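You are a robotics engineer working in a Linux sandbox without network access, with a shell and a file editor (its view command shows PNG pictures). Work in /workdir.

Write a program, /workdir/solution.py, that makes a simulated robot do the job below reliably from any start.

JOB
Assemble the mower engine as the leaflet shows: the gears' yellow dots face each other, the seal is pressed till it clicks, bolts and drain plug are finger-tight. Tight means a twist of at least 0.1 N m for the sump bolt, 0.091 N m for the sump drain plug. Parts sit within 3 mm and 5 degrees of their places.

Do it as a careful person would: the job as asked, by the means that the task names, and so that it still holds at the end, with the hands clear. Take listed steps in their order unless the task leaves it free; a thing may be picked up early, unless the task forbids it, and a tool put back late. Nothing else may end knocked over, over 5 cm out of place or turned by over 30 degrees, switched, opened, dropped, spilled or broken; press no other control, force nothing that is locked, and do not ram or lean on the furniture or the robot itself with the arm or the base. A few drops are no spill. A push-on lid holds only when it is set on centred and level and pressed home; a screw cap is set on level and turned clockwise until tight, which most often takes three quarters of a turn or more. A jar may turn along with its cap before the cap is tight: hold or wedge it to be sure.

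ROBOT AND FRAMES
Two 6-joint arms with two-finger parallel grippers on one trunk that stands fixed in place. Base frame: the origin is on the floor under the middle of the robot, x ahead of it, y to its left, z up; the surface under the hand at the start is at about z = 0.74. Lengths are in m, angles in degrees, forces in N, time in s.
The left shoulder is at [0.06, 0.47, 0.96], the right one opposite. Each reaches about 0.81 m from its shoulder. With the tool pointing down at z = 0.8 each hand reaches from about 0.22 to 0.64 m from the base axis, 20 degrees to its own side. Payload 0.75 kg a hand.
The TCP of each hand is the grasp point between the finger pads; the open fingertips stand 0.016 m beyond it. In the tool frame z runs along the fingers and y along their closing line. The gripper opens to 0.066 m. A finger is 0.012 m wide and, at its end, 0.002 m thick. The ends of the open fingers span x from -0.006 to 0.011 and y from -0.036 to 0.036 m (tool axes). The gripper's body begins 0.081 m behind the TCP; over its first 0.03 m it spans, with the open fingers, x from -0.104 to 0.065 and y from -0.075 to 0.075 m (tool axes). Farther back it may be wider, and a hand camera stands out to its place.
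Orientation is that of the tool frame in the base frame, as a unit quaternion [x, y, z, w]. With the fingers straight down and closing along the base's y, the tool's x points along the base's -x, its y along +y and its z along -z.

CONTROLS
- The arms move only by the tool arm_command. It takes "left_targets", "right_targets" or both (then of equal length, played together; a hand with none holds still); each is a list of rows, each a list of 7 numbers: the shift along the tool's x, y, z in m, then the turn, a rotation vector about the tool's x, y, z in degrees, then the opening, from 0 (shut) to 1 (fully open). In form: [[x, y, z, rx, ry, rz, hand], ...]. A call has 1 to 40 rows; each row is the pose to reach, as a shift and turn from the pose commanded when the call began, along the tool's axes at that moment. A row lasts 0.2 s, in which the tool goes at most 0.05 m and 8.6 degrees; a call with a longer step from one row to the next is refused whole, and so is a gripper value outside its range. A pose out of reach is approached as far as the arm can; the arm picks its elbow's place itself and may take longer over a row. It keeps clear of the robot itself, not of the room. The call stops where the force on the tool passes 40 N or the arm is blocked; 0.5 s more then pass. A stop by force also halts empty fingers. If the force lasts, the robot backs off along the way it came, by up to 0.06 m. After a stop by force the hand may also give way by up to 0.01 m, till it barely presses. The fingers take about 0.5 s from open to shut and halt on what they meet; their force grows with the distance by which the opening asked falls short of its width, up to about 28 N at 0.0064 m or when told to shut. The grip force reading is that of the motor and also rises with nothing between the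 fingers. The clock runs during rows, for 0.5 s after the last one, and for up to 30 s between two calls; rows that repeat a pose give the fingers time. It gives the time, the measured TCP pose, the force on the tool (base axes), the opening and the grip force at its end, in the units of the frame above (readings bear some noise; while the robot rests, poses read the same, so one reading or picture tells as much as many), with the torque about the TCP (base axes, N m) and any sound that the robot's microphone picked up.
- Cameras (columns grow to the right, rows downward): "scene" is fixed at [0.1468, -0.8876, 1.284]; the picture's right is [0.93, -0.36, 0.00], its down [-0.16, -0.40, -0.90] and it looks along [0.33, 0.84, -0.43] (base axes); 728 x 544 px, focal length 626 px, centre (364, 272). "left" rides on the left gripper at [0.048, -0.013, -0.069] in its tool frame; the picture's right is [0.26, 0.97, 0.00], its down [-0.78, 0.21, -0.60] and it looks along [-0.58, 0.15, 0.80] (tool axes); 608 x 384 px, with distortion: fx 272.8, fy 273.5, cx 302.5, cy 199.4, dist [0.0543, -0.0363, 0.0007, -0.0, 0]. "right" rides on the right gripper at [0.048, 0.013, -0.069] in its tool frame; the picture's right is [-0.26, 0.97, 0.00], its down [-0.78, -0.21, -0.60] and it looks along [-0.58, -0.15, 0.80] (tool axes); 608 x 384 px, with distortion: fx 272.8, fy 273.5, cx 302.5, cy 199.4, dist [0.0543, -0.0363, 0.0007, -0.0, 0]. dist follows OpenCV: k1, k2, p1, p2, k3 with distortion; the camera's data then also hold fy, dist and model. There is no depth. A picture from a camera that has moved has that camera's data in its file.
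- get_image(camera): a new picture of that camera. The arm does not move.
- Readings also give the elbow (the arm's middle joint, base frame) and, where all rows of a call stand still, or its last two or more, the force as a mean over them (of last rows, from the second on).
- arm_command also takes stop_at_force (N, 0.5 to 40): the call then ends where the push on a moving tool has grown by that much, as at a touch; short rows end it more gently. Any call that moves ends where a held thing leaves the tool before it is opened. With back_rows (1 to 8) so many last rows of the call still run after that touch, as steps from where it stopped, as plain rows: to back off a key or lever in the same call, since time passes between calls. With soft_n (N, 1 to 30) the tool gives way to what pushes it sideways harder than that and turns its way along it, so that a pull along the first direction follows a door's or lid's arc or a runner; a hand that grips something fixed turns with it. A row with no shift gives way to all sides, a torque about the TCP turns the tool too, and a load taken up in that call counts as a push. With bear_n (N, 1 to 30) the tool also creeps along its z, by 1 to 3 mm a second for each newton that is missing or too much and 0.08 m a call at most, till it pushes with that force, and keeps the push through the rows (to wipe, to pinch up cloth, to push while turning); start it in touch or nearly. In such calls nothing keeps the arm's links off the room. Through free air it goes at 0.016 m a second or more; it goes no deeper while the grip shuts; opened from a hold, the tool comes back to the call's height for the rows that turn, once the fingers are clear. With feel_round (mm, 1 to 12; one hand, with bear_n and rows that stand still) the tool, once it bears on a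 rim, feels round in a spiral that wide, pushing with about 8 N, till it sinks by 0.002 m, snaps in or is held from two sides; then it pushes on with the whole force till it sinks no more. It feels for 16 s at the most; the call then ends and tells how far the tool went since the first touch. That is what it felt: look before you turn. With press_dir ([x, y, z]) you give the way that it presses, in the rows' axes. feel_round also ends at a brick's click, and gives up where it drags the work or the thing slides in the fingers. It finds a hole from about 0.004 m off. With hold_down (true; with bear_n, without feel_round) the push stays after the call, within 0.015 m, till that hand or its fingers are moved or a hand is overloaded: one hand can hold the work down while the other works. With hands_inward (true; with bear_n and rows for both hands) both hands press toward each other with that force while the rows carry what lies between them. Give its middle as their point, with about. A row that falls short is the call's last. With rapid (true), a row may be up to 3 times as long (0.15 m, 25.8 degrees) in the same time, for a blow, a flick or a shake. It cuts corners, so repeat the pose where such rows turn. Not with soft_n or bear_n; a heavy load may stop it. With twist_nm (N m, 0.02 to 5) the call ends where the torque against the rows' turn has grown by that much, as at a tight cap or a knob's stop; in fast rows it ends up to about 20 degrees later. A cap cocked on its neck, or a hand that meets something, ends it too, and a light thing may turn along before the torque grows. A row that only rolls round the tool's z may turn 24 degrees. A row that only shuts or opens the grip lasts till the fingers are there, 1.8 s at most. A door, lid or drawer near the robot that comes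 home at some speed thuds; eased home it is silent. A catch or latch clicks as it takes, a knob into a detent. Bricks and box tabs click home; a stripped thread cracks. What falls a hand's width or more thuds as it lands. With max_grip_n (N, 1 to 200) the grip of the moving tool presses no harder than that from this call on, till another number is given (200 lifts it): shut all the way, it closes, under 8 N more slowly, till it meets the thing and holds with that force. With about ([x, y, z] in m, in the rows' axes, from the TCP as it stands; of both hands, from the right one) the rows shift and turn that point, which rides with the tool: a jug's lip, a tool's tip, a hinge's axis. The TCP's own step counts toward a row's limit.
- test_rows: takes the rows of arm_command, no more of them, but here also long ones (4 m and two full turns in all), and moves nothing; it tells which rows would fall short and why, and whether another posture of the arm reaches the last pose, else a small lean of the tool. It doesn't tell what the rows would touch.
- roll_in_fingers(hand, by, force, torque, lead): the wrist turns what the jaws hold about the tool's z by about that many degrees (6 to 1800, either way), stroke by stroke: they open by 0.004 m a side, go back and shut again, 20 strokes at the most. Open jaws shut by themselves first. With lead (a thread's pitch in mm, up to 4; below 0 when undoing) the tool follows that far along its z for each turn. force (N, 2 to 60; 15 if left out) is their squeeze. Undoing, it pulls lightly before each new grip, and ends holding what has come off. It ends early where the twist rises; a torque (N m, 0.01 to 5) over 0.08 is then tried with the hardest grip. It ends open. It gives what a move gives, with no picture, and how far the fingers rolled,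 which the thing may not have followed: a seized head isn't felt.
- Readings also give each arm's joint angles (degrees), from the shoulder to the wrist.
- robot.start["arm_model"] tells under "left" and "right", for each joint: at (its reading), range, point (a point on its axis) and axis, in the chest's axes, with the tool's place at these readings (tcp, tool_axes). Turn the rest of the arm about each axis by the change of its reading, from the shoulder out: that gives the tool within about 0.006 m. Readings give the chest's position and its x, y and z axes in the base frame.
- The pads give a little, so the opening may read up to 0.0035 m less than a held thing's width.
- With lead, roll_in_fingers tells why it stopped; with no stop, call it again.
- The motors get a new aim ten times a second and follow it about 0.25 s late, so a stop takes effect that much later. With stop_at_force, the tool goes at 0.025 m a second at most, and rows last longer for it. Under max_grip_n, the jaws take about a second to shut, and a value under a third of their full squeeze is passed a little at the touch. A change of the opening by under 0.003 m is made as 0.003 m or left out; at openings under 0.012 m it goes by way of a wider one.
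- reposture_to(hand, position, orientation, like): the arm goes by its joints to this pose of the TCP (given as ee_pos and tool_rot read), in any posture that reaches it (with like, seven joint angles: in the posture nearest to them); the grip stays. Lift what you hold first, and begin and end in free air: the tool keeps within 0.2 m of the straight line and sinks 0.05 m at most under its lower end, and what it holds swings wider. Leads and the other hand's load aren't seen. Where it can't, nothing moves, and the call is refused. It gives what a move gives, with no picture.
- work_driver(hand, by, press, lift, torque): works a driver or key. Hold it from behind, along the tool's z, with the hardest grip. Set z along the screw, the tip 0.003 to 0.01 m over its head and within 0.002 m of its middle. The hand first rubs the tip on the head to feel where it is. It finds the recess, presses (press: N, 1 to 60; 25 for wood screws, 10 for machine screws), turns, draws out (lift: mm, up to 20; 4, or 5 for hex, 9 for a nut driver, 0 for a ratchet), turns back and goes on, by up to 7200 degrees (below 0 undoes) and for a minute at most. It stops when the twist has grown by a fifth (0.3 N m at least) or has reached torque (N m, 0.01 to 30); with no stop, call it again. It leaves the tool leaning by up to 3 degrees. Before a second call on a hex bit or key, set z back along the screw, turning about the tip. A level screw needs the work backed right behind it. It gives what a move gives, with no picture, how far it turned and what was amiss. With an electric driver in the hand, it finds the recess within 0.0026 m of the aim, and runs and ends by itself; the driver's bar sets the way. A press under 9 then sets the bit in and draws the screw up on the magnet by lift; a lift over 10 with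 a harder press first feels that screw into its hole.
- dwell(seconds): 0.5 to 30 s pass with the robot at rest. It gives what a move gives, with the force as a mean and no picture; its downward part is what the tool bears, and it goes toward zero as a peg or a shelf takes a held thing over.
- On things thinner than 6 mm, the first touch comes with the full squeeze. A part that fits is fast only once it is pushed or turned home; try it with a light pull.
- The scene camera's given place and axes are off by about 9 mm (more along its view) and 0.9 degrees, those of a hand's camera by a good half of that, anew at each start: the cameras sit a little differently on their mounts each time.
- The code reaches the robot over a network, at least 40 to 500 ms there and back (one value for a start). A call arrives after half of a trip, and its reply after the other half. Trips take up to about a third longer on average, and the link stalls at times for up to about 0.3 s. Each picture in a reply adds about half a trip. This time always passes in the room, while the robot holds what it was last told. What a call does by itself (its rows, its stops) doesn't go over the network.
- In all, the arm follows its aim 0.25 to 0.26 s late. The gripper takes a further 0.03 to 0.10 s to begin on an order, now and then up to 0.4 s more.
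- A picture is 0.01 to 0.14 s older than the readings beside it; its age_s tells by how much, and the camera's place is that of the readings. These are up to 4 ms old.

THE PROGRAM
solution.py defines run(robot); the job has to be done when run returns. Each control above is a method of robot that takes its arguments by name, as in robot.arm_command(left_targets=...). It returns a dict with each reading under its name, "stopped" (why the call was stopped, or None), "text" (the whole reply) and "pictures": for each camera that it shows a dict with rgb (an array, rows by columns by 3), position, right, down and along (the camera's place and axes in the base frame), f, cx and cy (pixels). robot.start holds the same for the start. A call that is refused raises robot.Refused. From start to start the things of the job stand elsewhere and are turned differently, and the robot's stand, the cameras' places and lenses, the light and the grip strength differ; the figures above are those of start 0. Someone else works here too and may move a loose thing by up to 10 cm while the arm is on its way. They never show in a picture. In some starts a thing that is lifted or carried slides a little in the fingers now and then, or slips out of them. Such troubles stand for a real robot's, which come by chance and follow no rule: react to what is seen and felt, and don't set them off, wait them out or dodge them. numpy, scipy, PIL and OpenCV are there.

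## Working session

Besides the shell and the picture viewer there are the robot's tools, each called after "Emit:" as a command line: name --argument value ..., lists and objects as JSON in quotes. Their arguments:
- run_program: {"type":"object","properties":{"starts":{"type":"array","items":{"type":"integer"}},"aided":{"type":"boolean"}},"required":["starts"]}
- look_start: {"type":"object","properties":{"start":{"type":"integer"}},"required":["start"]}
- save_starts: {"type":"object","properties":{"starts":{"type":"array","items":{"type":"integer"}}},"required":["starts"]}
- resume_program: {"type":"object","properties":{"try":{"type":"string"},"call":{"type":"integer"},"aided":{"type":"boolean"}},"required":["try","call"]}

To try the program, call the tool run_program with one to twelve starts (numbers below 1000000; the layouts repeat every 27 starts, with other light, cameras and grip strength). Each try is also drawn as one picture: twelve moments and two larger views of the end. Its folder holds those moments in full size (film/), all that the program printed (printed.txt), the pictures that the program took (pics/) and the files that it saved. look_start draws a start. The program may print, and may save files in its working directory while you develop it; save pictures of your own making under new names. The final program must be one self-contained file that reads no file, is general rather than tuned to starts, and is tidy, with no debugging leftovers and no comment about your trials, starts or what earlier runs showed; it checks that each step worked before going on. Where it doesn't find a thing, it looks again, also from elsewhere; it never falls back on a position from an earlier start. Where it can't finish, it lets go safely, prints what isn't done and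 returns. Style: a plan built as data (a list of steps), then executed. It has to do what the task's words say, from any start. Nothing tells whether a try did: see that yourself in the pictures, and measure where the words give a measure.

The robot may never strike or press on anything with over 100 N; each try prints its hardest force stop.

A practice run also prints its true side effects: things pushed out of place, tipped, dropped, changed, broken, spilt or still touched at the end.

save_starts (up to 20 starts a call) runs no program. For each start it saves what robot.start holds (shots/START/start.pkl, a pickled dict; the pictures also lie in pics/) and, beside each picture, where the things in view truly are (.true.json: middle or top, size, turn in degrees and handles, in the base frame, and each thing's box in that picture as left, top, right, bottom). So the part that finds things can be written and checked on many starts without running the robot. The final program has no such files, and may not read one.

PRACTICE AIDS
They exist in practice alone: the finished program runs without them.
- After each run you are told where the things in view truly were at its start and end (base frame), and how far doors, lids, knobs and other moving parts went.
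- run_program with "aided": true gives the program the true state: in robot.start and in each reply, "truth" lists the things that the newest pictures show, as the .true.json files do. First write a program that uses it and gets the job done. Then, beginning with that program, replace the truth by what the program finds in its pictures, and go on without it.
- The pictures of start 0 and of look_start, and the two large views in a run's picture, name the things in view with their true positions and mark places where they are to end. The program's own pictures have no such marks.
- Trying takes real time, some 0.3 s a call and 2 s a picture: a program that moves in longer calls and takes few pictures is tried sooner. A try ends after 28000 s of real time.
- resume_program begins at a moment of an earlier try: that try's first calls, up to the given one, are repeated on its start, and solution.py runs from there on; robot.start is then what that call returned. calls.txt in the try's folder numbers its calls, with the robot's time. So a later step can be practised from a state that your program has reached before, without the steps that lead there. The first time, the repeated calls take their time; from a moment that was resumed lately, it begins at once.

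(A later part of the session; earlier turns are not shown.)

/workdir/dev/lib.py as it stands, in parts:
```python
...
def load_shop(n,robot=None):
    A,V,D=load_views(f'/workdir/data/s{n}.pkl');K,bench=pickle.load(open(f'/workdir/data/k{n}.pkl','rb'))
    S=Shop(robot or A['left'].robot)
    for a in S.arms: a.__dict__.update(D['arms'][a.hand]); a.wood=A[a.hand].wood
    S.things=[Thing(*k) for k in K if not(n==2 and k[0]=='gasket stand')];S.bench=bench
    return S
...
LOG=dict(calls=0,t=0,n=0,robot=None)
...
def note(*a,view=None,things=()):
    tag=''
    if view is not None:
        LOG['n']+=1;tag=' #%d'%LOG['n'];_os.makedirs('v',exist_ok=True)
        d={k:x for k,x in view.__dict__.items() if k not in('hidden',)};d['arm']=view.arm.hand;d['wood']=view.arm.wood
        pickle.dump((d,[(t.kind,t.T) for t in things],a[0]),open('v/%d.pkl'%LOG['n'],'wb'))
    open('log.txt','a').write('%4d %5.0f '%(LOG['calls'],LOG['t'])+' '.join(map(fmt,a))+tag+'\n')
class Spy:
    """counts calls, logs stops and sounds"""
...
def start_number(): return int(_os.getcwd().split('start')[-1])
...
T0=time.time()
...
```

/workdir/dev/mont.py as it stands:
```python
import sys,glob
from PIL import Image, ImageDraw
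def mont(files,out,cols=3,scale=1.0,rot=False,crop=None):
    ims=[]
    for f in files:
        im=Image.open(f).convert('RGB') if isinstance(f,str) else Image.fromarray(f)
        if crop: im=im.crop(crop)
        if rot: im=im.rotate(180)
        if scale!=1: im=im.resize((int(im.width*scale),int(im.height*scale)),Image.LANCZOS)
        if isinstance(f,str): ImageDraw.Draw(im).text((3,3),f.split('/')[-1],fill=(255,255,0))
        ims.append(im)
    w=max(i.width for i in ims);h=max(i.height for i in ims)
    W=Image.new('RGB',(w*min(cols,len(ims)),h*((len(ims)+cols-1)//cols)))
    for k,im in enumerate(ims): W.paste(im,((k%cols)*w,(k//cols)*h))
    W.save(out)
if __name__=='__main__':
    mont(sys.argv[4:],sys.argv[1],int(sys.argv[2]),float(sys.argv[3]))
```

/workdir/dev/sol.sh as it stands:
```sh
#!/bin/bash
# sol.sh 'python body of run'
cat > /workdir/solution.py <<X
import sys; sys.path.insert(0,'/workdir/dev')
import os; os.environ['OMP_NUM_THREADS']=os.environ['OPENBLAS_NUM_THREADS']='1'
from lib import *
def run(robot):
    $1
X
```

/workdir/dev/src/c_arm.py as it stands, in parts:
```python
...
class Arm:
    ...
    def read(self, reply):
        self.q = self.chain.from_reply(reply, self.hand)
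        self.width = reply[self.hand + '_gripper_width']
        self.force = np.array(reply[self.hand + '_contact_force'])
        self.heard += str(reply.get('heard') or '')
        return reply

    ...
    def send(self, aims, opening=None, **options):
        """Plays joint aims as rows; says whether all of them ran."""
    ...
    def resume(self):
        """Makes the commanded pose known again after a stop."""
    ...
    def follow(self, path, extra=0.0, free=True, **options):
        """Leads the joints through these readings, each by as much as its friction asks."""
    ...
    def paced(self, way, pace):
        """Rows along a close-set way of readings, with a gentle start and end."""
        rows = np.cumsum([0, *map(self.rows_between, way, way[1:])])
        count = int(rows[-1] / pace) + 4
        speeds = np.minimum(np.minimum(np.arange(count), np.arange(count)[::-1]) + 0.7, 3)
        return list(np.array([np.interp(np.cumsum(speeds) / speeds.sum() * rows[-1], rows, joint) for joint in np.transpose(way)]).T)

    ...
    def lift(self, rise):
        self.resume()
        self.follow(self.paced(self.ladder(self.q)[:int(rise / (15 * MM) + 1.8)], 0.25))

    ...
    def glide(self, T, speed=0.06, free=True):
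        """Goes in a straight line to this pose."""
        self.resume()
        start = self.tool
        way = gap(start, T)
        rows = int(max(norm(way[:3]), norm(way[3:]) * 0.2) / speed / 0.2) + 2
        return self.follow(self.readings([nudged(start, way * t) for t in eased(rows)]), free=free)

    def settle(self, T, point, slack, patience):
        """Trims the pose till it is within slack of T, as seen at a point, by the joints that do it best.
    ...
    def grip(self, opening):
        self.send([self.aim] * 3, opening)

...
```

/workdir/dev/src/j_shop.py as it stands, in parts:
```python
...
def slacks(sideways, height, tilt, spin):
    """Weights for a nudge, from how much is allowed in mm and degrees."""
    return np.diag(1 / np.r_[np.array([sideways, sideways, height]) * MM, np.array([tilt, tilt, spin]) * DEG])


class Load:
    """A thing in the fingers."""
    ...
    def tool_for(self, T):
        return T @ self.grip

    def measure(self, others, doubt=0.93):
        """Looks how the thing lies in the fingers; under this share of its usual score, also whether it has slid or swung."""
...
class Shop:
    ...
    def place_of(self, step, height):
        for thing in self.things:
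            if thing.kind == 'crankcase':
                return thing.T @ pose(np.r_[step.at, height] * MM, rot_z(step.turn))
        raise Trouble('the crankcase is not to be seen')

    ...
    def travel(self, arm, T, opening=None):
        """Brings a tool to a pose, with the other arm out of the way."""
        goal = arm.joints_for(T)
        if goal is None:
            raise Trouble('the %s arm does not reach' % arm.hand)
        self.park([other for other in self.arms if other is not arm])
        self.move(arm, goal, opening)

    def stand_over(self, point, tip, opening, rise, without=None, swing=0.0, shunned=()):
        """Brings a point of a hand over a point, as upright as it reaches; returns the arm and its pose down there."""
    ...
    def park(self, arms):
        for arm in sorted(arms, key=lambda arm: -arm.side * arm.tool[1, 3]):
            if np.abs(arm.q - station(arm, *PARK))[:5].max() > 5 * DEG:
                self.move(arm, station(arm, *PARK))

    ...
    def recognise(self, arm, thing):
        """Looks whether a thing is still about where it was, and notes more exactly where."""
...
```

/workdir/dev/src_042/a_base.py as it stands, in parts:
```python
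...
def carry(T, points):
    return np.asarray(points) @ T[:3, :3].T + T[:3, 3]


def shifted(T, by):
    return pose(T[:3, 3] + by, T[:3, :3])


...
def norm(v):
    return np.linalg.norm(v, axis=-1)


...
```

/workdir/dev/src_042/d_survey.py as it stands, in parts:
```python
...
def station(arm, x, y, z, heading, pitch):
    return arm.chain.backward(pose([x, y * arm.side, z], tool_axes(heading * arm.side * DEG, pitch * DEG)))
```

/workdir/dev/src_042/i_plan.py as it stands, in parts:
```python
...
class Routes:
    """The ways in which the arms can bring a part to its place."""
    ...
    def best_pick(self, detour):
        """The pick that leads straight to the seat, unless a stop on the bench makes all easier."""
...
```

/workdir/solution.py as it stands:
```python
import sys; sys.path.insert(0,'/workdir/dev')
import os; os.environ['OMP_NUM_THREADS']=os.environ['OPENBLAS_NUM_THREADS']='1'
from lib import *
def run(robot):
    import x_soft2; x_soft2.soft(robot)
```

Emit:
run_program --starts '[8,9,7]' --aided true

```text
start 8: the program ran to its end; ended at 390 s after 319 calls; force stops 0; side effects: en gasket broken; picture: runs/050_start8/film.png
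truly, at the start (base frame, m): timing gear middle [0.502, -0.3, 0.747], turned -29.0 degrees; camshaft middle [0.606, 0.061, 0.778], turned 91.0 degrees; governor gear middle [0.325, 0.194, 0.749], turned 80.0 degrees; governor sleeve middle [0.432, -0.123, 0.749], turned 92.0 degrees; thrust washer middle [0.355, -0.007, 0.741], turned -42.0 degrees; ball bearing middle [0.446, -0.048, 0.746], turned 5.0 degrees; dowel pin middle [0.362, -0.124, 0.75], turned 36.0 degrees; dowel pin middle [0.317, 0.076, 0.75], turned 60.0 degrees; sump gasket middle [0.425, 0.47, 0.755], turned -94.0 degrees; sump cover middle [0.67, 0.49, 0.76], turned 131.0 degrees; drive pulley middle [0.327, -0.307, 0.751], turned -166.0 degrees; oil seal middle [0.353, 0.026, 0.745], turned -2.0 degrees; sump drain plug middle [0.354, -0.178, 0.75], turned 174.0 degrees; sump bolt middle [0.426, 0.038, 0.747], turned -27.0 degrees; sump bolt middle [0.615, 0.225, 0.747], turned 92.0 degrees; sump bolt middle [0.308, -0.151, 0.747], turned 95.0 degrees
truly, at the end (base frame, m): camshaft middle [0.606, 0.061, 0.778], turned 91.0 degrees; governor gear middle [0.325, 0.194, 0.749], turned 80.0 degrees; governor sleeve middle [0.432, -0.123, 0.749], turned 92.0 degrees; thrust washer middle [0.355, -0.007, 0.741], turned -42.0 degrees; ball bearing middle [0.446, -0.048, 0.746], turned 5.0 degrees; dowel pin middle [0.362, -0.124, 0.75], turned 36.0 degrees; dowel pin middle [0.317, 0.076, 0.75], turned 60.0 degrees; sump gasket middle [0.437, 0.472, 0.755], turned -89.0 degrees; sump cover middle [0.67, 0.49, 0.76], turned 131.0 degrees; drive pulley middle [0.327, -0.307, 0.751], turned -166.0 degrees; oil seal middle [0.353, 0.026, 0.745], turned -2.0 degrees; sump drain plug middle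 [0.354, -0.178, 0.75], turned 174.0 degrees; sump bolt middle [0.615, 0.225, 0.747], turned 92.0 degrees; sump bolt middle [0.308, -0.151, 0.747], turned 95.0 degrees; gasket rest middle [0.419, 0.486, 0.747], turned -71.0 degrees; washer rest middle [0.435, -0.235, 0.746], turned -90.0 degrees

start 9: the program crashed; ended at 88 s after 75 calls; force stops 0; side effects: en gasket broken; picture: runs/050_start9/film.png
truly, at the start (base frame, m): timing gear middle [0.318, -0.11, 0.747], turned -114.0 degrees; camshaft middle [0.551, -0.264, 0.769], turned -72.0 degrees; governor gear middle [0.324, -0.218, 0.749], turned -23.0 degrees; governor sleeve middle [0.276, -0.367, 0.749], turned 100.0 degrees; thrust washer middle [0.441, -0.351, 0.741], turned 64.0 degrees; ball bearing middle [0.264, 0.228, 0.746], turned -122.0 degrees; dowel pin middle [0.42, -0.173, 0.75], turned -155.0 degrees; dowel pin middle [0.531, 0.019, 0.75], turned 159.0 degrees; sump gasket middle [0.348, 0.392, 0.755], turned -94.0 degrees; sump cover middle [0.623, 0.433, 0.76], turned 145.0 degrees; drive pulley middle [0.277, -0.305, 0.751], turned 172.0 degrees; oil seal middle [0.342, -0.353, 0.744], turned -94.0 degrees; sump drain plug middle [0.373, -0.15, 0.75], turned -161.0 degrees; sump bolt middle [0.555, 0.068, 0.747], turned -37.0 degrees; sump bolt middle [0.567, -0.146, 0.747], turned -119.0 degrees; sump bolt middle [0.267, -0.038, 0.747], turned 171.0 degrees
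truly, at the end (base frame, m): timing gear middle [0.318, -0.11, 0.747], turned -114.0 degrees; camshaft middle [0.551, -0.264, 0.769], turned -72.0 degrees; governor gear middle [0.324, -0.218, 0.749], turned -23.0 degrees; thrust washer middle [0.441, -0.351, 0.741], turned 64.0 degrees; ball bearing middle [0.264, 0.228, 0.746], turned -122.0 degrees; dowel pin middle [0.42, -0.173, 0.75], turned -155.0 degrees; sump gasket middle [0.351, 0.403, 0.755], turned -76.0 degrees; sump cover middle [0.623, 0.433, 0.76], turned 145.0 degrees; drive pulley middle [0.277, -0.305, 0.751], turned 172.0 degrees; oil seal middle [0.342, -0.353, 0.744], turned -94.0 degrees; sump drain plug middle [0.373, -0.15, 0.75], turned -161.0 degrees; sump bolt middle [0.567, -0.146, 0.747], turned -119.0 degrees; sump bolt middle [0.267, -0.038, 0.747], turned 171.0 degrees; gasket rest middle [0.349, 0.388, 0.747], turned -94.0 degrees; washer rest middle [0.385, -0.285, 0.746], turned -90.0 degrees
Traceback (most recent call last):
  File "solution.py", line 5, in run
    import x_soft2; x_soft2.soft(robot)
                    ~~~~~~~~~~~~^^^^^^^
  File "/workdir/dev/x_soft2.py", line 13, in soft
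    a.resume();tool=t.T@p.grip;a.glide(tool,.03);a.settle(tool,carry(tool,PAD),slacks(.8,1,1,1),2);S.recognise(a,t);out=[]
                                                                                                   ~~~~~~~~~~~^^^^^
  File "/workdir/dev/src/j_shop.py", line 238, in recognise
    raise Trouble('the %s is not where it was' % thing.kind)
lib.Trouble: the gasket is not where it was

start 7: the program ran to its end; ended at 398 s after 313 calls; force stops 0; side effects: en gasket broken; picture: runs/050_start7/film.png
truly, at the start (base frame, m): timing gear middle [0.618, -0.174, 0.747], turned -110.0 degrees; camshaft middle [0.564, -0.33, 0.778], turned 91.0 degrees; governor gear middle [0.322, -0.185, 0.749], turned -92.0 degrees; governor sleeve middle [0.431, -0.394, 0.749], turned -49.0 degrees; thrust washer middle [0.392, -0.131, 0.741], turned 80.0 degrees; ball bearing middle [0.314, 0.038, 0.746], turned -105.0 degrees; dowel pin middle [0.539, -0.408, 0.75], turned 111.0 degrees; dowel pin middle [0.357, -0.267, 0.75], turned -9.0 degrees; sump gasket middle [0.398, 0.311, 0.755], turned -93.0 degrees; sump cover middle [0.618, 0.372, 0.76], turned 98.0 degrees; drive pulley middle [0.318, -0.384, 0.751], turned 15.0 degrees; oil seal middle [0.422, -0.201, 0.744], turned 137.0 degrees; sump drain plug middle [0.309, -0.024, 0.75], turned 34.0 degrees; sump bolt middle [0.618, -0.025, 0.747], turned 128.0 degrees; sump bolt middle [0.645, -0.261, 0.747], turned -136.0 degrees; sump bolt middle [0.561, -0.033, 0.747], turned -131.0 degrees
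truly, at the end (base frame, m): timing gear middle [0.618, -0.174, 0.747], turned -110.0 degrees; camshaft middle [0.564, -0.33, 0.778], turned 91.0 degrees; governor gear middle [0.322, -0.185, 0.749], turned -92.0 degrees; governor sleeve middle [0.431, -0.394, 0.749], turned -49.0 degrees; thrust washer middle [0.392, -0.131, 0.741], turned 80.0 degrees; ball bearing middle [0.314, 0.038, 0.746], turned -105.0 degrees; dowel pin middle [0.539, -0.408, 0.75], turned 111.0 degrees; dowel pin middle [0.357, -0.267, 0.75], turned -9.0 degrees; sump gasket middle [0.417, 0.313, 0.755], turned -85.0 degrees; sump cover middle [0.618, 0.372, 0.76], turned 98.0 degrees; drive pulley middle [0.318, -0.384, 0.751], turned 15.0 degrees; oil seal middle [0.422, -0.201, 0.744], turned 137.0 degrees; sump drain plug middle [0.309, -0.024, 0.75], turned 34.0 degrees; sump bolt middle [0.618, -0.025, 0.747], turned 128.0 degrees; sump bolt middle [0.645, -0.261, 0.747], turned -136.0 degrees; sump bolt middle [0.372, -0.307, 0.747], turned 152.0 degrees
```

```bash
cd /workdir/runs; for s in 8 9 7; do echo "== $s"; grep var 050_start$s/log.txt | cut -c16- ; done
```

```text
== 8
[[17.3, 17.3]] !17.2/33>32 !17.2/33>33 17.2/33>!33 !17.2/33>32 !17.2/32>33 !17.2/33>33
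[[17.15, 17.15]] !17.2/34>33 17.9/4>4 !17.2/33>33 !17.2/33>33 !17.2/33>33 !17.2/34>33
[[17.0, 17.0]] 17.9/7>7 17.9/7>7 17.9/6>7 17.9/7>7 17.9/7>6 17.9/7>7
[[16.85, 16.85]] 17.7/9>9 17.7/9>8 17.7/9>9 17.7/9>9 17.7/9>8 17.7/9>9
[[16.7, 16.7]] 17.7/8>8 17.7/9>9 17.9/9>9 17.9/9>9 17.7/9>9 17.7/9>9
[[17.0]] 17.9/7>7 17.7/7>7 17.7/7>7 17.7/7>7 17.9/6>6 17.9/6>7
[[21, 21], [17.0, 17.0]] 17.9/7>6 17.9/7>7 17.9/7>7 17.9/7>7 17.9/7>7 17.9/8>7
[[21, 21], [16.8, 16.8]] 17.7/9>8 17.7/9>9 17.7/9>9 17.7/9>9 17.7/9>9 17.7/9>9
[[21, 21], [17.15, 17.15]] 18.0/4>3 !18.0/0>0 17.0/0>0 17.0/0>0 17.0/0>0 17.0/0>0
[[22, 22], [17.0, 17.0]] 17.9/7>7 17.9/7>6 17.9/7>8 17.9/7>7 17.9/7>7 17.9/7>7
[[20, 20], [17.0, 17.0]] 17.9/6>7 17.9/7>7 !17.2/33>33 !17.0/33>33 17.7/7>7 17.0/33>!34
[[21, 21, 21, 17, 17]] 17.9/7>7 17.9/6>6 17.9/7>7 17.9/6>6 17.9/7>7 17.9/6>6
[[23, 23, 20, 20, 17, 17]] 17.9/7>7 17.9/6>7 17.9/6>7 17.9/6>7 17.9/7>7 17.2/33>!33
== 9
[[17.3, 17.3]] 17.9/3>3 17.9/3>4 17.9/2>3 17.9/4>3 17.9/3>4 17.0/0>0
[[17.15, 17.15]] !17.2/33>33 17.9/4>4 !17.2/33>33 17.5/18>!33 17.9/3>4 17.9/4>4
[[17.0, 17.0]] 17.9/4>4 17.9/4>4 17.9/4>3 !4.9/0>0 17.7/0>0 16.6/0>0
== 7
[[17.3, 17.3]] 18.0/3>3 18.0/3>3 18.0/3>3 18.0/2>3 18.0/3>4 18.0/3>3
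[[17.15, 17.15]] 18.0/3>3 18.0/3>3 18.0/3>3 18.0/3>3 18.0/3>3 18.0/3>4
[[17.0, 17.0]] 18.0/4>3 18.0/4>4 18.0/3>3 18.0/3>3 18.0/3>3 18.0/3>3
[[16.85, 16.85]] 18.0/3>3 18.0/4>3 18.0/4>3 18.0/4>4 18.0/4>4 18.0/4>4
[[16.7, 16.7]] 18.0/6>6 17.7/6>7 17.7/6>6 17.7/6>7 18.0/4>4 16.8/0>0
[[17.0]] 18.0/4>3 18.0/3>3 18.0/3>3 18.0/2>2 16.8/0>0 16.8/0>0
[[21, 21], [17.0, 17.0]] 18.0/3>4 17.1/0>0 17.1/0>0 17.1/0>0 17.1/0>0 17.1/0>0
[[21, 21], [16.8, 16.8]] 18.0/3>4 18.0/4>3 16.8/0>0 16.8/0>0 16.8/0>0 16.8/0>0
[[21, 21], [17.15, 17.15]] 18.0/4>4 18.0/2>3 18.0/3>3 18.0/3>4 18.0/2>3 18.0/3>3
[[22, 22], [17.0, 17.0]] 18.0/3>4 18.0/3>2 18.0/3>3 18.0/3>3 18.0/3>3 18.0/3>3
[[20, 20], [17.0, 17.0]] 18.0/3>3 18.0/3>3 17.1/0>0 17.1/0>0 17.1/0>0 17.1/0>0
[[21, 21, 21, 17, 17]] 18.0/3>3 18.0/4>4 18.0/3>3 18.0/3>3 18.0/3>3 18.0/3>3
[[23, 23, 20, 20, 17, 17]] 18.0/3>3 18.0/4>3 18.0/3>3 18.0/3>3 18.0/3>2 18.0/3>3
```

```bash
cd /workdir
cd dev; cat > x_soft3.py <<'E'
from lib import *
import lib
def soft(robot):
    n=start_number();S=load_shop(n,Spy(robot))
    for a in S.arms: a.resume(); a.follow(a.paced(np.linspace(a.q,station(a,*PARK),20),1.)+[station(a,*PARK)])
    p=carry(S.place_of(PLAN[0],0),UP*137*MM)
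    a,tool=S.stand_over(p,TIP,.030,HOVER);a.glide(tool,.03);a.settle(tool,p,slacks(.6,1,1,3),6)
    def rows(ws):
        t=lib.LOG['t'];r=a.robot.arm_command(**{a.hand+'_targets':[[0]*6+[w/66] for w in ws]});a.read(r)
        return '%s%.1f/%.1f/%.1f'%('!'*bool(r['stopped']),a.width/MM,r[a.hand+'_finger_force'],r['t']-t)
    note('hand',a.hand,rows([66,66]));rows([27,27]);rows([0,0]);rows([27,27])
    for w in np.arange(18.6,15.3,-.1):
        out=[]
        for j in range(2):
            out.append(rows([w,w]));rows([27,27])
        note('ask',float(w),*out)
    a.sure=False;a.lift(HOVER);S.park(S.arms)
E
./sol.sh "import x_soft3; x_soft3.soft(robot)"
```

```text
(no output)
```

Emit:
run_program --starts '[8,9,7,0]' --aided true

```text
start 8: the program ran to its end; ended at 205 s after 151 calls; force stops 0; side effects: none; picture: runs/051_start8/film.png
truly, at the start (base frame, m): timing gear middle [0.502, -0.3, 0.747], turned -29.0 degrees; camshaft middle [0.606, 0.061, 0.778], turned 91.0 degrees; governor gear middle [0.325, 0.194, 0.749], turned 80.0 degrees; governor sleeve middle [0.432, -0.123, 0.749], turned 92.0 degrees; thrust washer middle [0.355, -0.007, 0.741], turned -42.0 degrees; ball bearing middle [0.446, -0.048, 0.746], turned 5.0 degrees; dowel pin middle [0.362, -0.124, 0.75], turned 36.0 degrees; dowel pin middle [0.317, 0.076, 0.75], turned 60.0 degrees; sump gasket middle [0.425, 0.47, 0.755], turned -94.0 degrees; sump cover middle [0.67, 0.49, 0.76], turned 131.0 degrees; drive pulley middle [0.327, -0.307, 0.751], turned -166.0 degrees; oil seal middle [0.353, 0.026, 0.745], turned -2.0 degrees; sump drain plug middle [0.354, -0.178, 0.75], turned 174.0 degrees; sump bolt middle [0.426, 0.038, 0.747], turned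 -27.0 degrees; sump bolt middle [0.615, 0.225, 0.747], turned 92.0 degrees; sump bolt middle [0.308, -0.151, 0.747], turned 95.0 degrees
truly, at the end (base frame, m): timing gear middle [0.502, -0.3, 0.747], turned -29.0 degrees; camshaft middle [0.606, 0.061, 0.778], turned 91.0 degrees; governor gear middle [0.325, 0.194, 0.749], turned 80.0 degrees; governor sleeve middle [0.432, -0.123, 0.749], turned 92.0 degrees; thrust washer middle [0.355, -0.007, 0.741], turned -42.0 degrees; ball bearing middle [0.446, -0.048, 0.746], turned 5.0 degrees; dowel pin middle [0.362, -0.124, 0.75], turned 36.0 degrees; dowel pin middle [0.317, 0.076, 0.75], turned 60.0 degrees; sump gasket middle [0.425, 0.47, 0.755], turned -94.0 degrees; sump cover middle [0.67, 0.49, 0.76], turned 131.0 degrees; drive pulley middle [0.327, -0.307, 0.751], turned -166.0 degrees; oil seal middle [0.353, 0.026, 0.745], turned -2.0 degrees; sump drain plug middle [0.354, -0.178, 0.75], turned 174.0 degrees; sump bolt middle [0.426, 0.038, 0.747], turned -27.0 degrees; sump bolt middle [0.615, 0.225, 0.747], turned 92.0 degrees; sump bolt middle [0.308, -0.151, 0.747], turned 95.0 degrees

start 9: the program ran to its end; ended at 194 s after 152 calls; force stops 0; side effects: none; picture: runs/051_start9/film.png
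truly, at the start (base frame, m): timing gear middle [0.318, -0.11, 0.747], turned -114.0 degrees; camshaft middle [0.551, -0.264, 0.769], turned -72.0 degrees; governor gear middle [0.324, -0.218, 0.749], turned -23.0 degrees; governor sleeve middle [0.276, -0.367, 0.749], turned 100.0 degrees; thrust washer middle [0.441, -0.351, 0.741], turned 64.0 degrees; ball bearing middle [0.264, 0.228, 0.746], turned -122.0 degrees; dowel pin middle [0.42, -0.173, 0.75], turned -155.0 degrees; dowel pin middle [0.531, 0.019, 0.75], turned 159.0 degrees; sump gasket middle [0.348, 0.392, 0.755], turned -94.0 degrees; sump cover middle [0.623, 0.433, 0.76], turned 145.0 degrees; drive pulley middle [0.277, -0.305, 0.751], turned 172.0 degrees; oil seal middle [0.342, -0.353, 0.744], turned -94.0 degrees; sump drain plug middle [0.373, -0.15, 0.75], turned -161.0 degrees; sump bolt middle [0.555, 0.068, 0.747], turned -37.0 degrees; sump bolt middle [0.567, -0.146, 0.747], turned -119.0 degrees; sump bolt middle [0.267, -0.038, 0.747], turned 171.0 degrees
truly, at the end (base frame, m): timing gear middle [0.318, -0.11, 0.747], turned -114.0 degrees; camshaft middle [0.551, -0.264, 0.769], turned -72.0 degrees; governor gear middle [0.324, -0.218, 0.749], turned -23.0 degrees; thrust washer middle [0.441, -0.351, 0.741], turned 64.0 degrees; ball bearing middle [0.264, 0.228, 0.746], turned -122.0 degrees; dowel pin middle [0.42, -0.173, 0.75], turned -155.0 degrees; dowel pin middle [0.531, 0.019, 0.75], turned 159.0 degrees; sump gasket middle [0.348, 0.392, 0.755], turned -94.0 degrees; sump cover middle [0.623, 0.433, 0.76], turned 145.0 degrees; drive pulley middle [0.277, -0.305, 0.751], turned 172.0 degrees; oil seal middle [0.342, -0.353, 0.744], turned -94.0 degrees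; sump drain plug middle [0.373, -0.15, 0.75], turned -161.0 degrees; sump bolt middle [0.555, 0.068, 0.747], turned -37.0 degrees; sump bolt middle [0.567, -0.146, 0.747], turned -119.0 degrees; sump bolt middle [0.267, -0.038, 0.747], turned 171.0 degrees; sump bolt middle [0.374, -0.048, 0.747], turned -20.0 degrees

start 7: the program ran to its end; ended at 228 s after 156 calls; force stops 0; side effects: none; picture: runs/051_start7/film.png
truly, at the start (base frame, m): timing gear middle [0.618, -0.174, 0.747], turned -110.0 degrees; camshaft middle [0.564, -0.33, 0.778], turned 91.0 degrees; governor gear middle [0.322, -0.185, 0.749], turned -92.0 degrees; governor sleeve middle [0.431, -0.394, 0.749], turned -49.0 degrees; thrust washer middle [0.392, -0.131, 0.741], turned 80.0 degrees; ball bearing middle [0.314, 0.038, 0.746], turned -105.0 degrees; dowel pin middle [0.539, -0.408, 0.75], turned 111.0 degrees; dowel pin middle [0.357, -0.267, 0.75], turned -9.0 degrees; sump gasket middle [0.398, 0.311, 0.755], turned -93.0 degrees; sump cover middle [0.618, 0.372, 0.76], turned 98.0 degrees; drive pulley middle [0.318, -0.384, 0.751], turned 15.0 degrees; oil seal middle [0.422, -0.201, 0.744], turned 137.0 degrees; sump drain plug middle [0.309, -0.024, 0.75], turned 34.0 degrees; sump bolt middle [0.618, -0.025, 0.747], turned 128.0 degrees; sump bolt middle [0.645, -0.261, 0.747], turned -136.0 degrees; sump bolt middle [0.561, -0.033, 0.747], turned -131.0 degrees
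truly, at the end (base frame, m): timing gear middle [0.618, -0.174, 0.747], turned -110.0 degrees; camshaft middle [0.564, -0.33, 0.778], turned 91.0 degrees; governor gear middle [0.322, -0.185, 0.749], turned -92.0 degrees; governor sleeve middle [0.431, -0.394, 0.749], turned -49.0 degrees; thrust washer middle [0.392, -0.131, 0.741], turned 80.0 degrees; ball bearing middle [0.314, 0.038, 0.746], turned -105.0 degrees; dowel pin middle [0.539, -0.408, 0.75], turned 111.0 degrees; dowel pin middle [0.357, -0.267, 0.75], turned -9.0 degrees; sump gasket middle [0.398, 0.311, 0.755], turned -93.0 degrees; sump cover middle [0.618, 0.372, 0.76], turned 98.0 degrees; drive pulley middle [0.318, -0.384, 0.751], turned 15.0 degrees; oil seal middle [0.422, -0.201, 0.744], turned 137.0 degrees; sump drain plug middle [0.309, -0.024, 0.75], turned 34.0 degrees; sump bolt middle [0.618, -0.025, 0.747], turned 128.0 degrees; sump bolt middle [0.645, -0.261, 0.747], turned -136.0 degrees; sump bolt middle [0.561, -0.033, 0.747], turned -131.0 degrees

start 0: the program ran to its end; ended at 203 s after 153 calls; force stops 0; side effects: none; picture: runs/051_start0/film.png
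truly, at the start (base frame, m): timing gear middle [0.321, -0.13, 0.747], turned 56.0 degrees; camshaft middle [0.602, -0.079, 0.778], turned 105.0 degrees; governor gear middle [0.34, -0.286, 0.749], turned 101.0 degrees; governor sleeve middle [0.498, -0.42, 0.749], turned 20.0 degrees; thrust washer middle [0.413, -0.202, 0.741], turned 61.0 degrees; ball bearing middle [0.447, -0.086, 0.746], turned 23.0 degrees; dowel pin middle [0.307, -0.367, 0.75], turned 51.0 degrees; dowel pin middle [0.368, -0.218, 0.75], turned 77.0 degrees; sump gasket middle [0.4, 0.309, 0.755], turned -119.0 degrees; sump cover middle [0.642, 0.371, 0.76], turned 68.0 degrees; drive pulley middle [0.741, -0.351, 0.751], turned -69.0 degrees; oil seal middle [0.436, -0.171, 0.744], turned 70.0 degrees; sump drain plug middle [0.39, -0.393, 0.75], turned 127.0 degrees; sump bolt middle [0.679, -0.244, 0.746], turned -24.0 degrees; sump bolt middle [0.322, -0.012, 0.746], turned -134.0 degrees; sump bolt middle [0.65, -0.324, 0.747], turned 106.0 degrees
truly, at the end (base frame, m): timing gear middle [0.321, -0.13, 0.747], turned 56.0 degrees; camshaft middle [0.602, -0.079, 0.778], turned 105.0 degrees; governor gear middle [0.34, -0.286, 0.749], turned 101.0 degrees; governor sleeve middle [0.498, -0.42, 0.749], turned 20.0 degrees; thrust washer middle [0.413, -0.202, 0.741], turned 61.0 degrees; ball bearing middle [0.447, -0.086, 0.746], turned 23.0 degrees; dowel pin middle [0.307, -0.367, 0.75], turned 51.0 degrees; dowel pin middle [0.368, -0.218, 0.75], turned 77.0 degrees; sump gasket middle [0.4, 0.309, 0.755], turned -119.0 degrees; sump cover middle [0.642, 0.371, 0.76], turned 68.0 degrees; drive pulley middle [0.741, -0.351, 0.751], turned -69.0 degrees; oil seal middle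 [0.436, -0.171, 0.744], turned 70.0 degrees; sump drain plug middle [0.39, -0.393, 0.75], turned 127.0 degrees; sump bolt middle [0.679, -0.244, 0.746], turned -24.0 degrees; sump bolt middle [0.322, -0.012, 0.746], turned -134.0 degrees; sump bolt middle [0.65, -0.324, 0.747], turned 106.0 degrees
```

```bash
cd /workdir/runs; grep -h hand 051_start{8,9,7,0}/log.txt | grep -v STOPP; for s in 8 9 7 0; do grep ' ask' 051_start$s/log.txt | awk -v s=$s '{printf "%s %-15s %-15s\n", (s==8?$4:""), $5, $6}' > /tmp/c$s; done; paste -d'|' /tmp/c8 /tmp/c9 /tmp/c7 /tmp/c0
```

```text
   9    18 hand left 66.0/0.1/1.3
  10    18 hand left 66.0/0.0/1.3
  14    25 hand left 66.1/0.0/1.4
  11    20 hand left 65.9/0.1/1.2
18.60 18.5/0.1/1.1    18.5/0.0/1.1   | 18.9/0.4/1.2    18.9/0.0/1.2   | 18.8/0.1/1.4    18.8/0.1/1.2   | 18.9/0.1/1.2    18.9/0.1/1.3   
18.50 18.5/0.3/1.3    18.5/0.0/1.3   | 18.9/0.1/1.0    18.9/0.2/1.2   | 18.8/0.1/1.5    18.8/0.3/1.2   | 18.9/0.0/1.2    18.9/0.1/1.2   
18.40 18.5/0.1/1.3    18.5/0.1/1.1   | 18.9/0.1/1.3    18.9/0.1/1.2   | 18.0/0.3/1.4    18.0/0.5/1.4   | 18.9/0.1/1.3    18.9/0.1/1.3   
18.30 18.5/0.1/1.1    18.5/0.1/1.3   | 17.9/0.0/1.0    18.1/0.3/1.2   | 18.0/0.1/1.2    18.0/0.2/1.2   | 17.9/0.9/1.1    17.9/0.0/1.2   
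18.20 18.5/0.0/1.2    18.5/0.0/1.1   | 18.1/0.0/1.2    18.1/0.5/1.0   | 18.3/0.2/1.3    18.3/0.0/1.3   | 18.1/0.1/1.0    18.1/0.0/1.0   
18.10 18.5/0.2/1.3    18.5/0.0/1.2   | 18.2/0.0/1.2    18.2/0.7/1.0   | 18.3/0.1/1.2    18.3/0.3/1.4   | 18.1/0.9/1.0    18.2/0.1/1.3   
18.00 17.9/0.0/1.3    17.9/0.0/1.1   | 18.3/0.2/1.2    18.3/0.7/1.2   | 18.3/0.1/1.4    18.3/0.1/1.5   | 18.2/0.3/1.3    18.2/0.7/1.3   
17.90 17.9/0.2/1.2    17.9/0.2/1.3   | 18.3/0.0/1.3    18.5/0.1/1.4   | 18.6/0.1/1.4    18.0/1.8/1.4   | 18.2/0.2/1.2    18.2/0.1/1.2   
17.80 17.9/0.1/1.3    17.9/0.0/1.3   | 17.9/1.7/1.0    18.1/0.1/1.2   | 18.0/0.1/1.4    18.0/0.5/1.4   | 18.2/0.1/1.3    18.2/0.1/1.2   
17.70 17.9/0.2/1.1    17.9/0.1/1.3   | 18.1/0.6/1.3    18.1/0.0/1.0   | 18.3/0.1/1.3    18.0/2.4/1.3   | 17.9/1.6/1.3    17.9/0.1/1.2   
17.60 17.9/0.1/1.7    17.9/0.1/1.1   | 17.9/3.0/1.2    17.9/0.4/1.2   | 18.0/0.3/1.4    18.0/0.1/1.3   | 18.1/0.2/1.3    18.1/0.0/1.2   
17.50 17.9/0.1/1.3    17.9/0.1/1.3   | 17.9/3.3/1.2    17.9/0.5/1.0   | 18.0/2.7/1.4    17.7/29.7/1.3  | 17.9/2.2/1.2    17.9/0.1/1.2   
17.40 17.9/0.2/1.3    17.9/0.4/1.2   | 17.9/3.9/1.2    17.9/3.2/1.3   | 17.7/29.9/2.0   18.0/2.8/2.1   | 17.9/2.3/1.2    17.9/2.9/1.2   
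17.30 17.7/3.0/1.3    17.9/0.3/1.3   | 17.9/3.4/1.0    17.9/3.7/1.0   | 18.0/3.0/1.4    18.0/3.1/1.4   | 17.9/3.1/1.3    17.9/2.9/1.3   
17.20 17.7/3.3/1.3    17.7/2.6/1.3   | 17.9/3.4/1.2    17.9/3.3/1.2   | 18.0/3.0/1.4    18.0/3.0/1.2   | 17.9/3.1/1.3    17.9/2.4/1.3   
17.10 17.7/3.0/1.3    17.7/2.9/1.3   | 17.9/6.4/1.5    17.9/6.6/1.8   | 18.0/2.7/1.3    18.0/3.2/1.4   | 17.9/3.1/1.2    17.9/2.3/1.3   
17.00 17.7/6.5/1.8    17.7/3.3/1.3   | 17.9/6.6/1.5    17.9/6.3/1.7   | 18.0/2.6/1.4    18.0/3.2/1.3   | 17.9/2.7/1.3    17.9/2.7/1.3   
16.90 17.7/6.5/1.5    17.7/6.9/1.6   | 17.9/6.5/1.9    17.9/6.5/1.4   | 18.0/6.2/2.1    18.0/3.2/1.4   | 17.9/6.2/1.7    17.9/3.1/1.2   
16.80 17.7/6.2/1.5    17.7/6.7/1.6   | 17.9/10.3/1.5   17.9/6.9/1.5   | 18.0/6.0/1.9    18.0/5.9/1.9   | 17.9/5.7/1.8    17.9/5.7/1.8   
16.70 17.7/10.4/1.5   17.7/9.6/1.5   | 17.9/10.1/1.2   17.9/10.7/1.4  | 18.0/6.4/2.1    18.0/5.9/1.7   | 17.9/5.6/2.0    17.9/5.6/1.6   
16.60 17.7/10.2/1.5   17.7/9.6/1.1   | 17.9/9.9/1.4    17.9/9.6/1.4   | 18.0/5.9/1.8    18.0/6.3/1.9   | 17.9/5.9/1.5    17.9/5.4/1.6   
16.50 17.7/10.2/1.1   17.7/9.3/1.4   | 17.9/9.4/1.2    17.9/10.3/1.0  | 18.0/6.8/1.7    18.0/5.9/1.9   | 17.9/5.5/1.8    17.9/5.8/2.0   
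16.40 17.7/10.2/1.1   17.7/9.8/1.5   | 17.9/9.6/1.2    17.9/10.2/1.3  | 18.0/5.9/1.4    18.0/6.1/1.4   | 17.9/6.0/1.2    17.9/5.8/1.2   
16.30 17.7/9.7/1.5    17.7/10.0/1.5  | 17.9/10.1/1.2   17.9/9.5/1.2   | 18.0/6.5/1.4    18.0/6.1/1.4   | 17.9/5.4/1.0    17.9/6.0/1.3   
16.20 17.7/10.4/1.1   17.7/10.7/1.3  | 17.9/10.6/1.3   17.9/9.9/1.2   | 18.0/6.1/1.4    18.0/6.0/1.2   | 17.9/5.5/1.3    17.9/5.4/1.5   
16.10 17.7/10.3/1.4   17.7/10.8/1.5  | 17.9/10.7/1.0   17.9/10.5/1.2  | 18.0/6.5/1.4    18.0/6.0/1.5   | 17.9/5.4/1.3    17.9/5.4/1.2   
16.00 17.7/13.1/1.6   17.7/13.7/1.5  | 17.9/13.2/1.4   17.9/13.4/1.0  | 18.0/9.0/1.9    18.0/9.3/1.9   | 17.9/8.7/1.7    17.9/8.1/1.8   
15.90 17.7/13.5/1.6   17.7/13.6/1.4  | 17.9/13.4/1.4   17.9/13.5/1.5  | 18.0/9.2/1.4    18.0/8.7/1.4   | 17.9/8.5/1.2    17.9/8.8/1.2   
15.80 17.7/13.7/1.5   17.7/13.4/1.5  | 17.9/13.4/1.4   17.9/13.6/1.4  | 18.0/9.9/1.2    18.0/9.8/1.4   | 17.9/9.2/1.2    17.9/9.3/1.2   
15.70 17.7/13.5/1.5   17.7/13.9/1.1  | 17.9/13.5/1.4   17.9/13.2/1.4  | 18.0/9.9/1.2    18.0/9.5/1.5   | 17.9/9.2/1.2    17.9/9.2/1.2   
15.60 17.7/16.3/1.5   17.7/15.8/1.4  | 17.9/13.7/1.4   17.9/13.1/1.4  | 18.0/9.9/1.3    18.0/9.6/1.4   | 17.9/9.7/1.3    17.9/9.3/1.2   
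15.50 17.7/16.6/1.5   17.7/17.1/1.3  | 17.9/13.9/1.2   17.8/16.2/1.4  | 18.0/9.8/1.2    18.0/10.2/1.5  | 17.9/9.6/1.5    17.9/9.2/1.4   
15.40 17.7/16.6/1.5   17.7/16.6/1.5  | 17.8/17.1/1.0   17.8/16.9/1.2  | 18.0/12.3/1.4   18.0/10.1/1.2  | 17.9/11.0/1.2   17.9/9.5/1.5   
15.30 17.7/17.3/1.5   17.7/16.7/1.5  | 17.8/16.4/1.2   17.8/16.6/1.2  | 18.0/12.3/1.3   18.0/11.8/1.6  | 17.9/11.2/1.3   17.9/11.3/1.3  
```

```bash
cd /workdir
cd dev; cat > x_soft2.py <<'E'
from lib import *
import lib
VAR=[(17,17.5,1),(17,17.4,1),(17,17.7,1),(17,18.2,1),(17,17.5,0),(17.4,17.4,0),(17.0,17.0,1)]
def soft(robot,VAR=VAR,reps=5):
    n=start_number();S=load_shop(n,Spy(robot))
    for a in S.arms: a.resume(); a.follow(a.paced(np.linspace(a.q,station(a,*PARK),20),1.)+[station(a,*PARK)])
    step=PLAN[8];t=[t for t in S.things if t.kind==step.kind][0];T0=t.T.copy()
    p=Routes(S,step,t).best_pick(3);a=p.arm;S.travel(a,shifted(t.T@p.grip,UP*HOVER),.027);S.recognise(a,t)
    for var in VAR:
        out=[]
        for j in range(reps):
            a.resume();tool=t.T@p.grip;a.glide(tool,.03);a.settle(tool,carry(tool,PAD),slacks(.8,1,1,1),2);S.recognise(a,t)
            a.send([a.aim]*2,21*MM);t0=lib.LOG['t']
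            r=a.read(a.robot.arm_command(**{a.hand+'_targets':[[0,0,0,0,0,.2*var[2],var[0]/66]]+[[0]*6+[var[1]/66]]*3}));a.opening=var[1]*MM
            if r['stopped']: a.sure=False
            s='%s%.1f/%.0f/%.1f'%('!'*bool(r['stopped']),a.width/MM,r[a.hand+'_finger_force'],r['t']-t0)
            L=Load(a,t,p.hold,p.grip);I=L.inside
            ok=a.glide(shifted(a.tool,UP*12*MM),.03);s+='>%s%.0f'%('!'*(not ok),a.reply[a.hand+'_finger_force']);L.measure([]);s+='d%.0f'%(norm(gap(I,L.inside)[3:])/DEG)
            a.glide(shifted(L.tool_for(T0),UP*2.5*MM),.03);a.grip(.027);t.T=T0.copy();S.recognise(a,t);out.append(s)
        note('var',var,*out)
    a.lift(HOVER);S.park(S.arms)
E
./sol.sh "import x_soft2; x_soft2.soft(robot)"
```

```text
(no output)
```

Emit:
run_program --starts '[8,9,7]' --aided true

```text
start 8: the program ran to its end; ended at 376 s after 354 calls; force stops 0; side effects: en gasket broken; picture: runs/052_start8/film.png
truly, at the start (base frame, m): timing gear middle [0.502, -0.3, 0.747], turned -29.0 degrees; camshaft middle [0.606, 0.061, 0.778], turned 91.0 degrees; governor gear middle [0.325, 0.194, 0.749], turned 80.0 degrees; governor sleeve middle [0.432, -0.123, 0.749], turned 92.0 degrees; thrust washer middle [0.355, -0.007, 0.741], turned -42.0 degrees; ball bearing middle [0.446, -0.048, 0.746], turned 5.0 degrees; dowel pin middle [0.362, -0.124, 0.75], turned 36.0 degrees; dowel pin middle [0.317, 0.076, 0.75], turned 60.0 degrees; sump gasket middle [0.425, 0.47, 0.755], turned -94.0 degrees; sump cover middle [0.67, 0.49, 0.76], turned 131.0 degrees; drive pulley middle [0.327, -0.307, 0.751], turned -166.0 degrees; oil seal middle [0.353, 0.026, 0.745], turned -2.0 degrees; sump drain plug middle [0.354, -0.178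, 0.75], turned 174.0 degrees; sump bolt middle [0.426, 0.038, 0.747], turned -27.0 degrees; sump bolt middle [0.615, 0.225, 0.747], turned 92.0 degrees; sump bolt middle [0.308, -0.151, 0.747], turned 95.0 degrees
truly, at the end (base frame, m): camshaft middle [0.606, 0.061, 0.778], turned 91.0 degrees; governor gear middle [0.325, 0.194, 0.749], turned 80.0 degrees; governor sleeve middle [0.432, -0.123, 0.749], turned 92.0 degrees; thrust washer middle [0.355, -0.007, 0.741], turned -42.0 degrees; ball bearing middle [0.446, -0.048, 0.746], turned 5.0 degrees; dowel pin middle [0.362, -0.124, 0.75], turned 36.0 degrees; dowel pin middle [0.317, 0.076, 0.75], turned 60.0 degrees; sump gasket middle [0.422, 0.471, 0.755], turned -94.0 degrees; sump cover middle [0.67, 0.49, 0.76], turned 131.0 degrees; drive pulley middle [0.327, -0.307, 0.751], turned -166.0 degrees; oil seal middle [0.353, 0.026, 0.745], turned -2.0 degrees; sump drain plug middle [0.354, -0.178, 0.75], turned 174.0 degrees; sump bolt middle [0.615, 0.225, 0.747], turned 92.0 degrees; sump bolt middle [0.308, -0.151, 0.747], turned 95.0 degrees; gasket rest middle [0.426, 0.466, 0.747], turned -94.0 degrees; washer rest middle [0.435, -0.235, 0.746], turned -90.0 degrees

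start 9: the program ran to its end; ended at 340 s after 340 calls; force stops 0; side effects: en gasket broken; picture: runs/052_start9/film.png
truly, at the start (base frame, m): timing gear middle [0.318, -0.11, 0.747], turned -114.0 degrees; camshaft middle [0.551, -0.264, 0.769], turned -72.0 degrees; governor gear middle [0.324, -0.218, 0.749], turned -23.0 degrees; governor sleeve middle [0.276, -0.367, 0.749], turned 100.0 degrees; thrust washer middle [0.441, -0.351, 0.741], turned 64.0 degrees; ball bearing middle [0.264, 0.228, 0.746], turned -122.0 degrees; dowel pin middle [0.42, -0.173, 0.75], turned -155.0 degrees; dowel pin middle [0.531, 0.019, 0.75], turned 159.0 degrees; sump gasket middle [0.348, 0.392, 0.755], turned -94.0 degrees; sump cover middle [0.623, 0.433, 0.76], turned 145.0 degrees; drive pulley middle [0.277, -0.305, 0.751], turned 172.0 degrees; oil seal middle [0.342, -0.353, 0.744], turned -94.0 degrees; sump drain plug middle [0.373, -0.15, 0.75], turned -161.0 degrees; sump bolt middle [0.555, 0.068, 0.747], turned -37.0 degrees; sump bolt middle [0.567, -0.146, 0.747], turned -119.0 degrees; sump bolt middle [0.267, -0.038, 0.747], turned 171.0 degrees
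truly, at the end (base frame, m): timing gear middle [0.318, -0.11, 0.747], turned -114.0 degrees; camshaft middle [0.551, -0.264, 0.769], turned -72.0 degrees; governor gear middle [0.324, -0.218, 0.749], turned -23.0 degrees; thrust washer middle [0.441, -0.351, 0.741], turned 64.0 degrees; ball bearing middle [0.264, 0.228, 0.746], turned -122.0 degrees; dowel pin middle [0.42, -0.173, 0.75], turned -155.0 degrees; sump gasket middle [0.349, 0.393, 0.755], turned -94.0 degrees; sump cover middle [0.623, 0.433, 0.76], turned 145.0 degrees; drive pulley middle [0.277, -0.305, 0.751], turned 172.0 degrees; oil seal middle [0.342, -0.353, 0.744], turned -94.0 degrees; sump drain plug middle [0.373, -0.15, 0.75], turned -161.0 degrees; sump bolt middle [0.567, -0.146, 0.747], turned -119.0 degrees; sump bolt middle [0.267, -0.038, 0.747], turned 171.0 degrees; gasket rest middle [0.349, 0.388, 0.747], turned -94.0 degrees; washer rest middle [0.385, -0.285, 0.746], turned -90.0 degrees

start 7: the program ran to its end; ended at 457 s after 377 calls; force stops 0; side effects: none; picture: runs/052_start7/film.png
truly, at the start (base frame, m): timing gear middle [0.618, -0.174, 0.747], turned -110.0 degrees; camshaft middle [0.564, -0.33, 0.778], turned 91.0 degrees; governor gear middle [0.322, -0.185, 0.749], turned -92.0 degrees; governor sleeve middle [0.431, -0.394, 0.749], turned -49.0 degrees; thrust washer middle [0.392, -0.131, 0.741], turned 80.0 degrees; ball bearing middle [0.314, 0.038, 0.746], turned -105.0 degrees; dowel pin middle [0.539, -0.408, 0.75], turned 111.0 degrees; dowel pin middle [0.357, -0.267, 0.75], turned -9.0 degrees; sump gasket middle [0.398, 0.311, 0.755], turned -93.0 degrees; sump cover middle [0.618, 0.372, 0.76], turned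 98.0 degrees; drive pulley middle [0.318, -0.384, 0.751], turned 15.0 degrees; oil seal middle [0.422, -0.201, 0.744], turned 137.0 degrees; sump drain plug middle [0.309, -0.024, 0.75], turned 34.0 degrees; sump bolt middle [0.618, -0.025, 0.747], turned 128.0 degrees; sump bolt middle [0.645, -0.261, 0.747], turned -136.0 degrees; sump bolt middle [0.561, -0.033, 0.747], turned -131.0 degrees
truly, at the end (base frame, m): timing gear middle [0.618, -0.174, 0.747], turned -110.0 degrees; camshaft middle [0.564, -0.33, 0.778], turned 91.0 degrees; governor gear middle [0.322, -0.185, 0.749], turned -92.0 degrees; governor sleeve middle [0.431, -0.394, 0.749], turned -49.0 degrees; thrust washer middle [0.392, -0.131, 0.741], turned 80.0 degrees; ball bearing middle [0.314, 0.038, 0.746], turned -105.0 degrees; dowel pin middle [0.539, -0.408, 0.75], turned 111.0 degrees; dowel pin middle [0.357, -0.267, 0.75], turned -9.0 degrees; sump gasket middle [0.399, 0.31, 0.755], turned -93.0 degrees; sump cover middle [0.618, 0.372, 0.76], turned 98.0 degrees; drive pulley middle [0.318, -0.384, 0.751], turned 15.0 degrees; oil seal middle [0.422, -0.201, 0.744], turned 137.0 degrees; sump drain plug middle [0.309, -0.024, 0.75], turned 34.0 degrees; sump bolt middle [0.618, -0.025, 0.747], turned 128.0 degrees; sump bolt middle [0.645, -0.261, 0.747], turned -136.0 degrees; sump bolt middle [0.372, -0.307, 0.747], turned 152.0 degrees
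```

```bash
cd /workdir/runs; for s in 8 9 7; do echo "== $s"; grep var 052_start$s/log.txt | cut -c16- ; done
```

```text
== 8
(17 17.50 1) 18.0/4/1.5>4d2 18.0/3/1.5>3d1 18.0/3/1.5>3d2 18.0/4/1.5>3d2 18.0/3/1.4>4d1
(17 17.40 1) 18.0/3/1.6>3d2 18.0/4/1.5>4d1 18.0/3/1.4>3d2 18.0/3/1.4>3d1 18.0/3/1.5>3d2
(17 17.70 1) 18.0/3/1.5>4d1 18.0/4/1.5>4d2 18.0/3/1.5>4d1 18.0/3/1.5>3d2 18.0/3/1.5>3d1
(17 18.20 1) 18.0/3/1.4>3d2 18.0/3/1.4>4d1 18.2/1/1.5>0d2 18.0/3/1.5>2d1 18.0/3/1.4>3d2
(17 17.50 0) 18.0/4/1.5>3d1 18.0/4/1.5>4d2 18.0/4/1.5>3d1 18.0/4/1.5>3d1 18.0/4/1.5>3d1
(17.40 17.40 0) 18.0/3/1.5>3d1 18.0/3/1.5>3d1 18.0/4/1.5>3d1 18.0/3/1.5>3d1 18.0/4/1.5>3d0
(17.00 17.00 1) 17.7/7/2.0>6d1 17.7/7/1.9>7d1 17.9/6/2.0>7d1 17.9/7/1.5>7d1 17.9/6/2.0>6d1
== 9
(17 17.50 1) 17.9/3/1.4>3d1 17.9/4/1.4>3d1 17.9/4/1.4>3d1 17.9/3/1.4>3d2 17.9/3/1.4>4d1
(17 17.40 1) 17.9/3/1.4>3d2 17.9/3/1.5>3d1 17.9/3/1.5>3d1 17.9/4/1.5>3d1 17.9/3/1.4>4d1
(17 17.70 1) 17.9/3/1.5>3d2 17.9/3/1.4>3d1 17.9/3/1.4>3d2 17.9/4/1.4>3d2 17.9/3/1.4>3d1
(17 18.20 1) 17.9/3/1.4>3d1 17.9/4/1.4>4d1 17.9/3/1.4>3d1 17.9/3/1.4>3d2 17.9/3/1.4>3d2
(17 17.50 0) 17.9/3/1.4>3d1 18.1/4/1.4>3d2 17.9/3/1.4>3d1 17.9/4/1.4>3d2 17.9/3/1.5>3d1
(17.40 17.40 0) 17.9/4/1.4>3d2 17.9/4/1.4>4d2 17.9/4/1.4>4d1 17.9/3/1.4>3d1 17.9/3/1.4>3d1
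(17.00 17.00 1) 17.9/4/1.6>4d2 17.9/4/1.9>4d2 17.9/5/1.4>4d1 17.9/4/1.4>4d2 17.9/4/2.0>4d2
== 7
(17 17.50 1) 18.0/3/1.5>4d1 18.0/3/1.6>3d1 18.0/3/1.6>3d2 18.0/3/1.5>3d4 18.0/3/1.6>3d2
(17 17.40 1) 18.0/4/1.5>3d2 18.0/3/1.6>3d2 18.0/3/1.5>3d2 18.0/3/1.5>3d2 18.0/4/1.6>3d1
(17 17.70 1) 18.0/2/1.6>3d2 18.0/3/1.5>3d2 18.0/3/1.6>3d2 18.0/3/1.6>3d1 18.0/3/1.5>2d1
(17 18.20 1) 18.0/3/1.6>3d2 18.0/3/1.5>3d3 18.0/3/1.6>3d2 18.0/3/1.6>3d2 18.0/3/1.6>2d3
(17 17.50 0) 18.0/3/1.5>3d2 18.0/4/1.6>3d1 18.0/3/1.6>3d2 18.0/3/1.6>3d1 18.0/3/1.6>3d1
(17.40 17.40 0) 18.0/3/1.5>3d2 18.0/4/1.6>3d1 18.0/4/1.6>3d2 18.0/3/1.6>3d2 18.0/3/1.6>3d1
(17.00 17.00 1) 18.0/3/1.6>3d2 18.0/3/1.6>3d2 18.0/4/1.6>2d2 18.0/4/1.6>3d2 18.0/4/1.5>3d1
```

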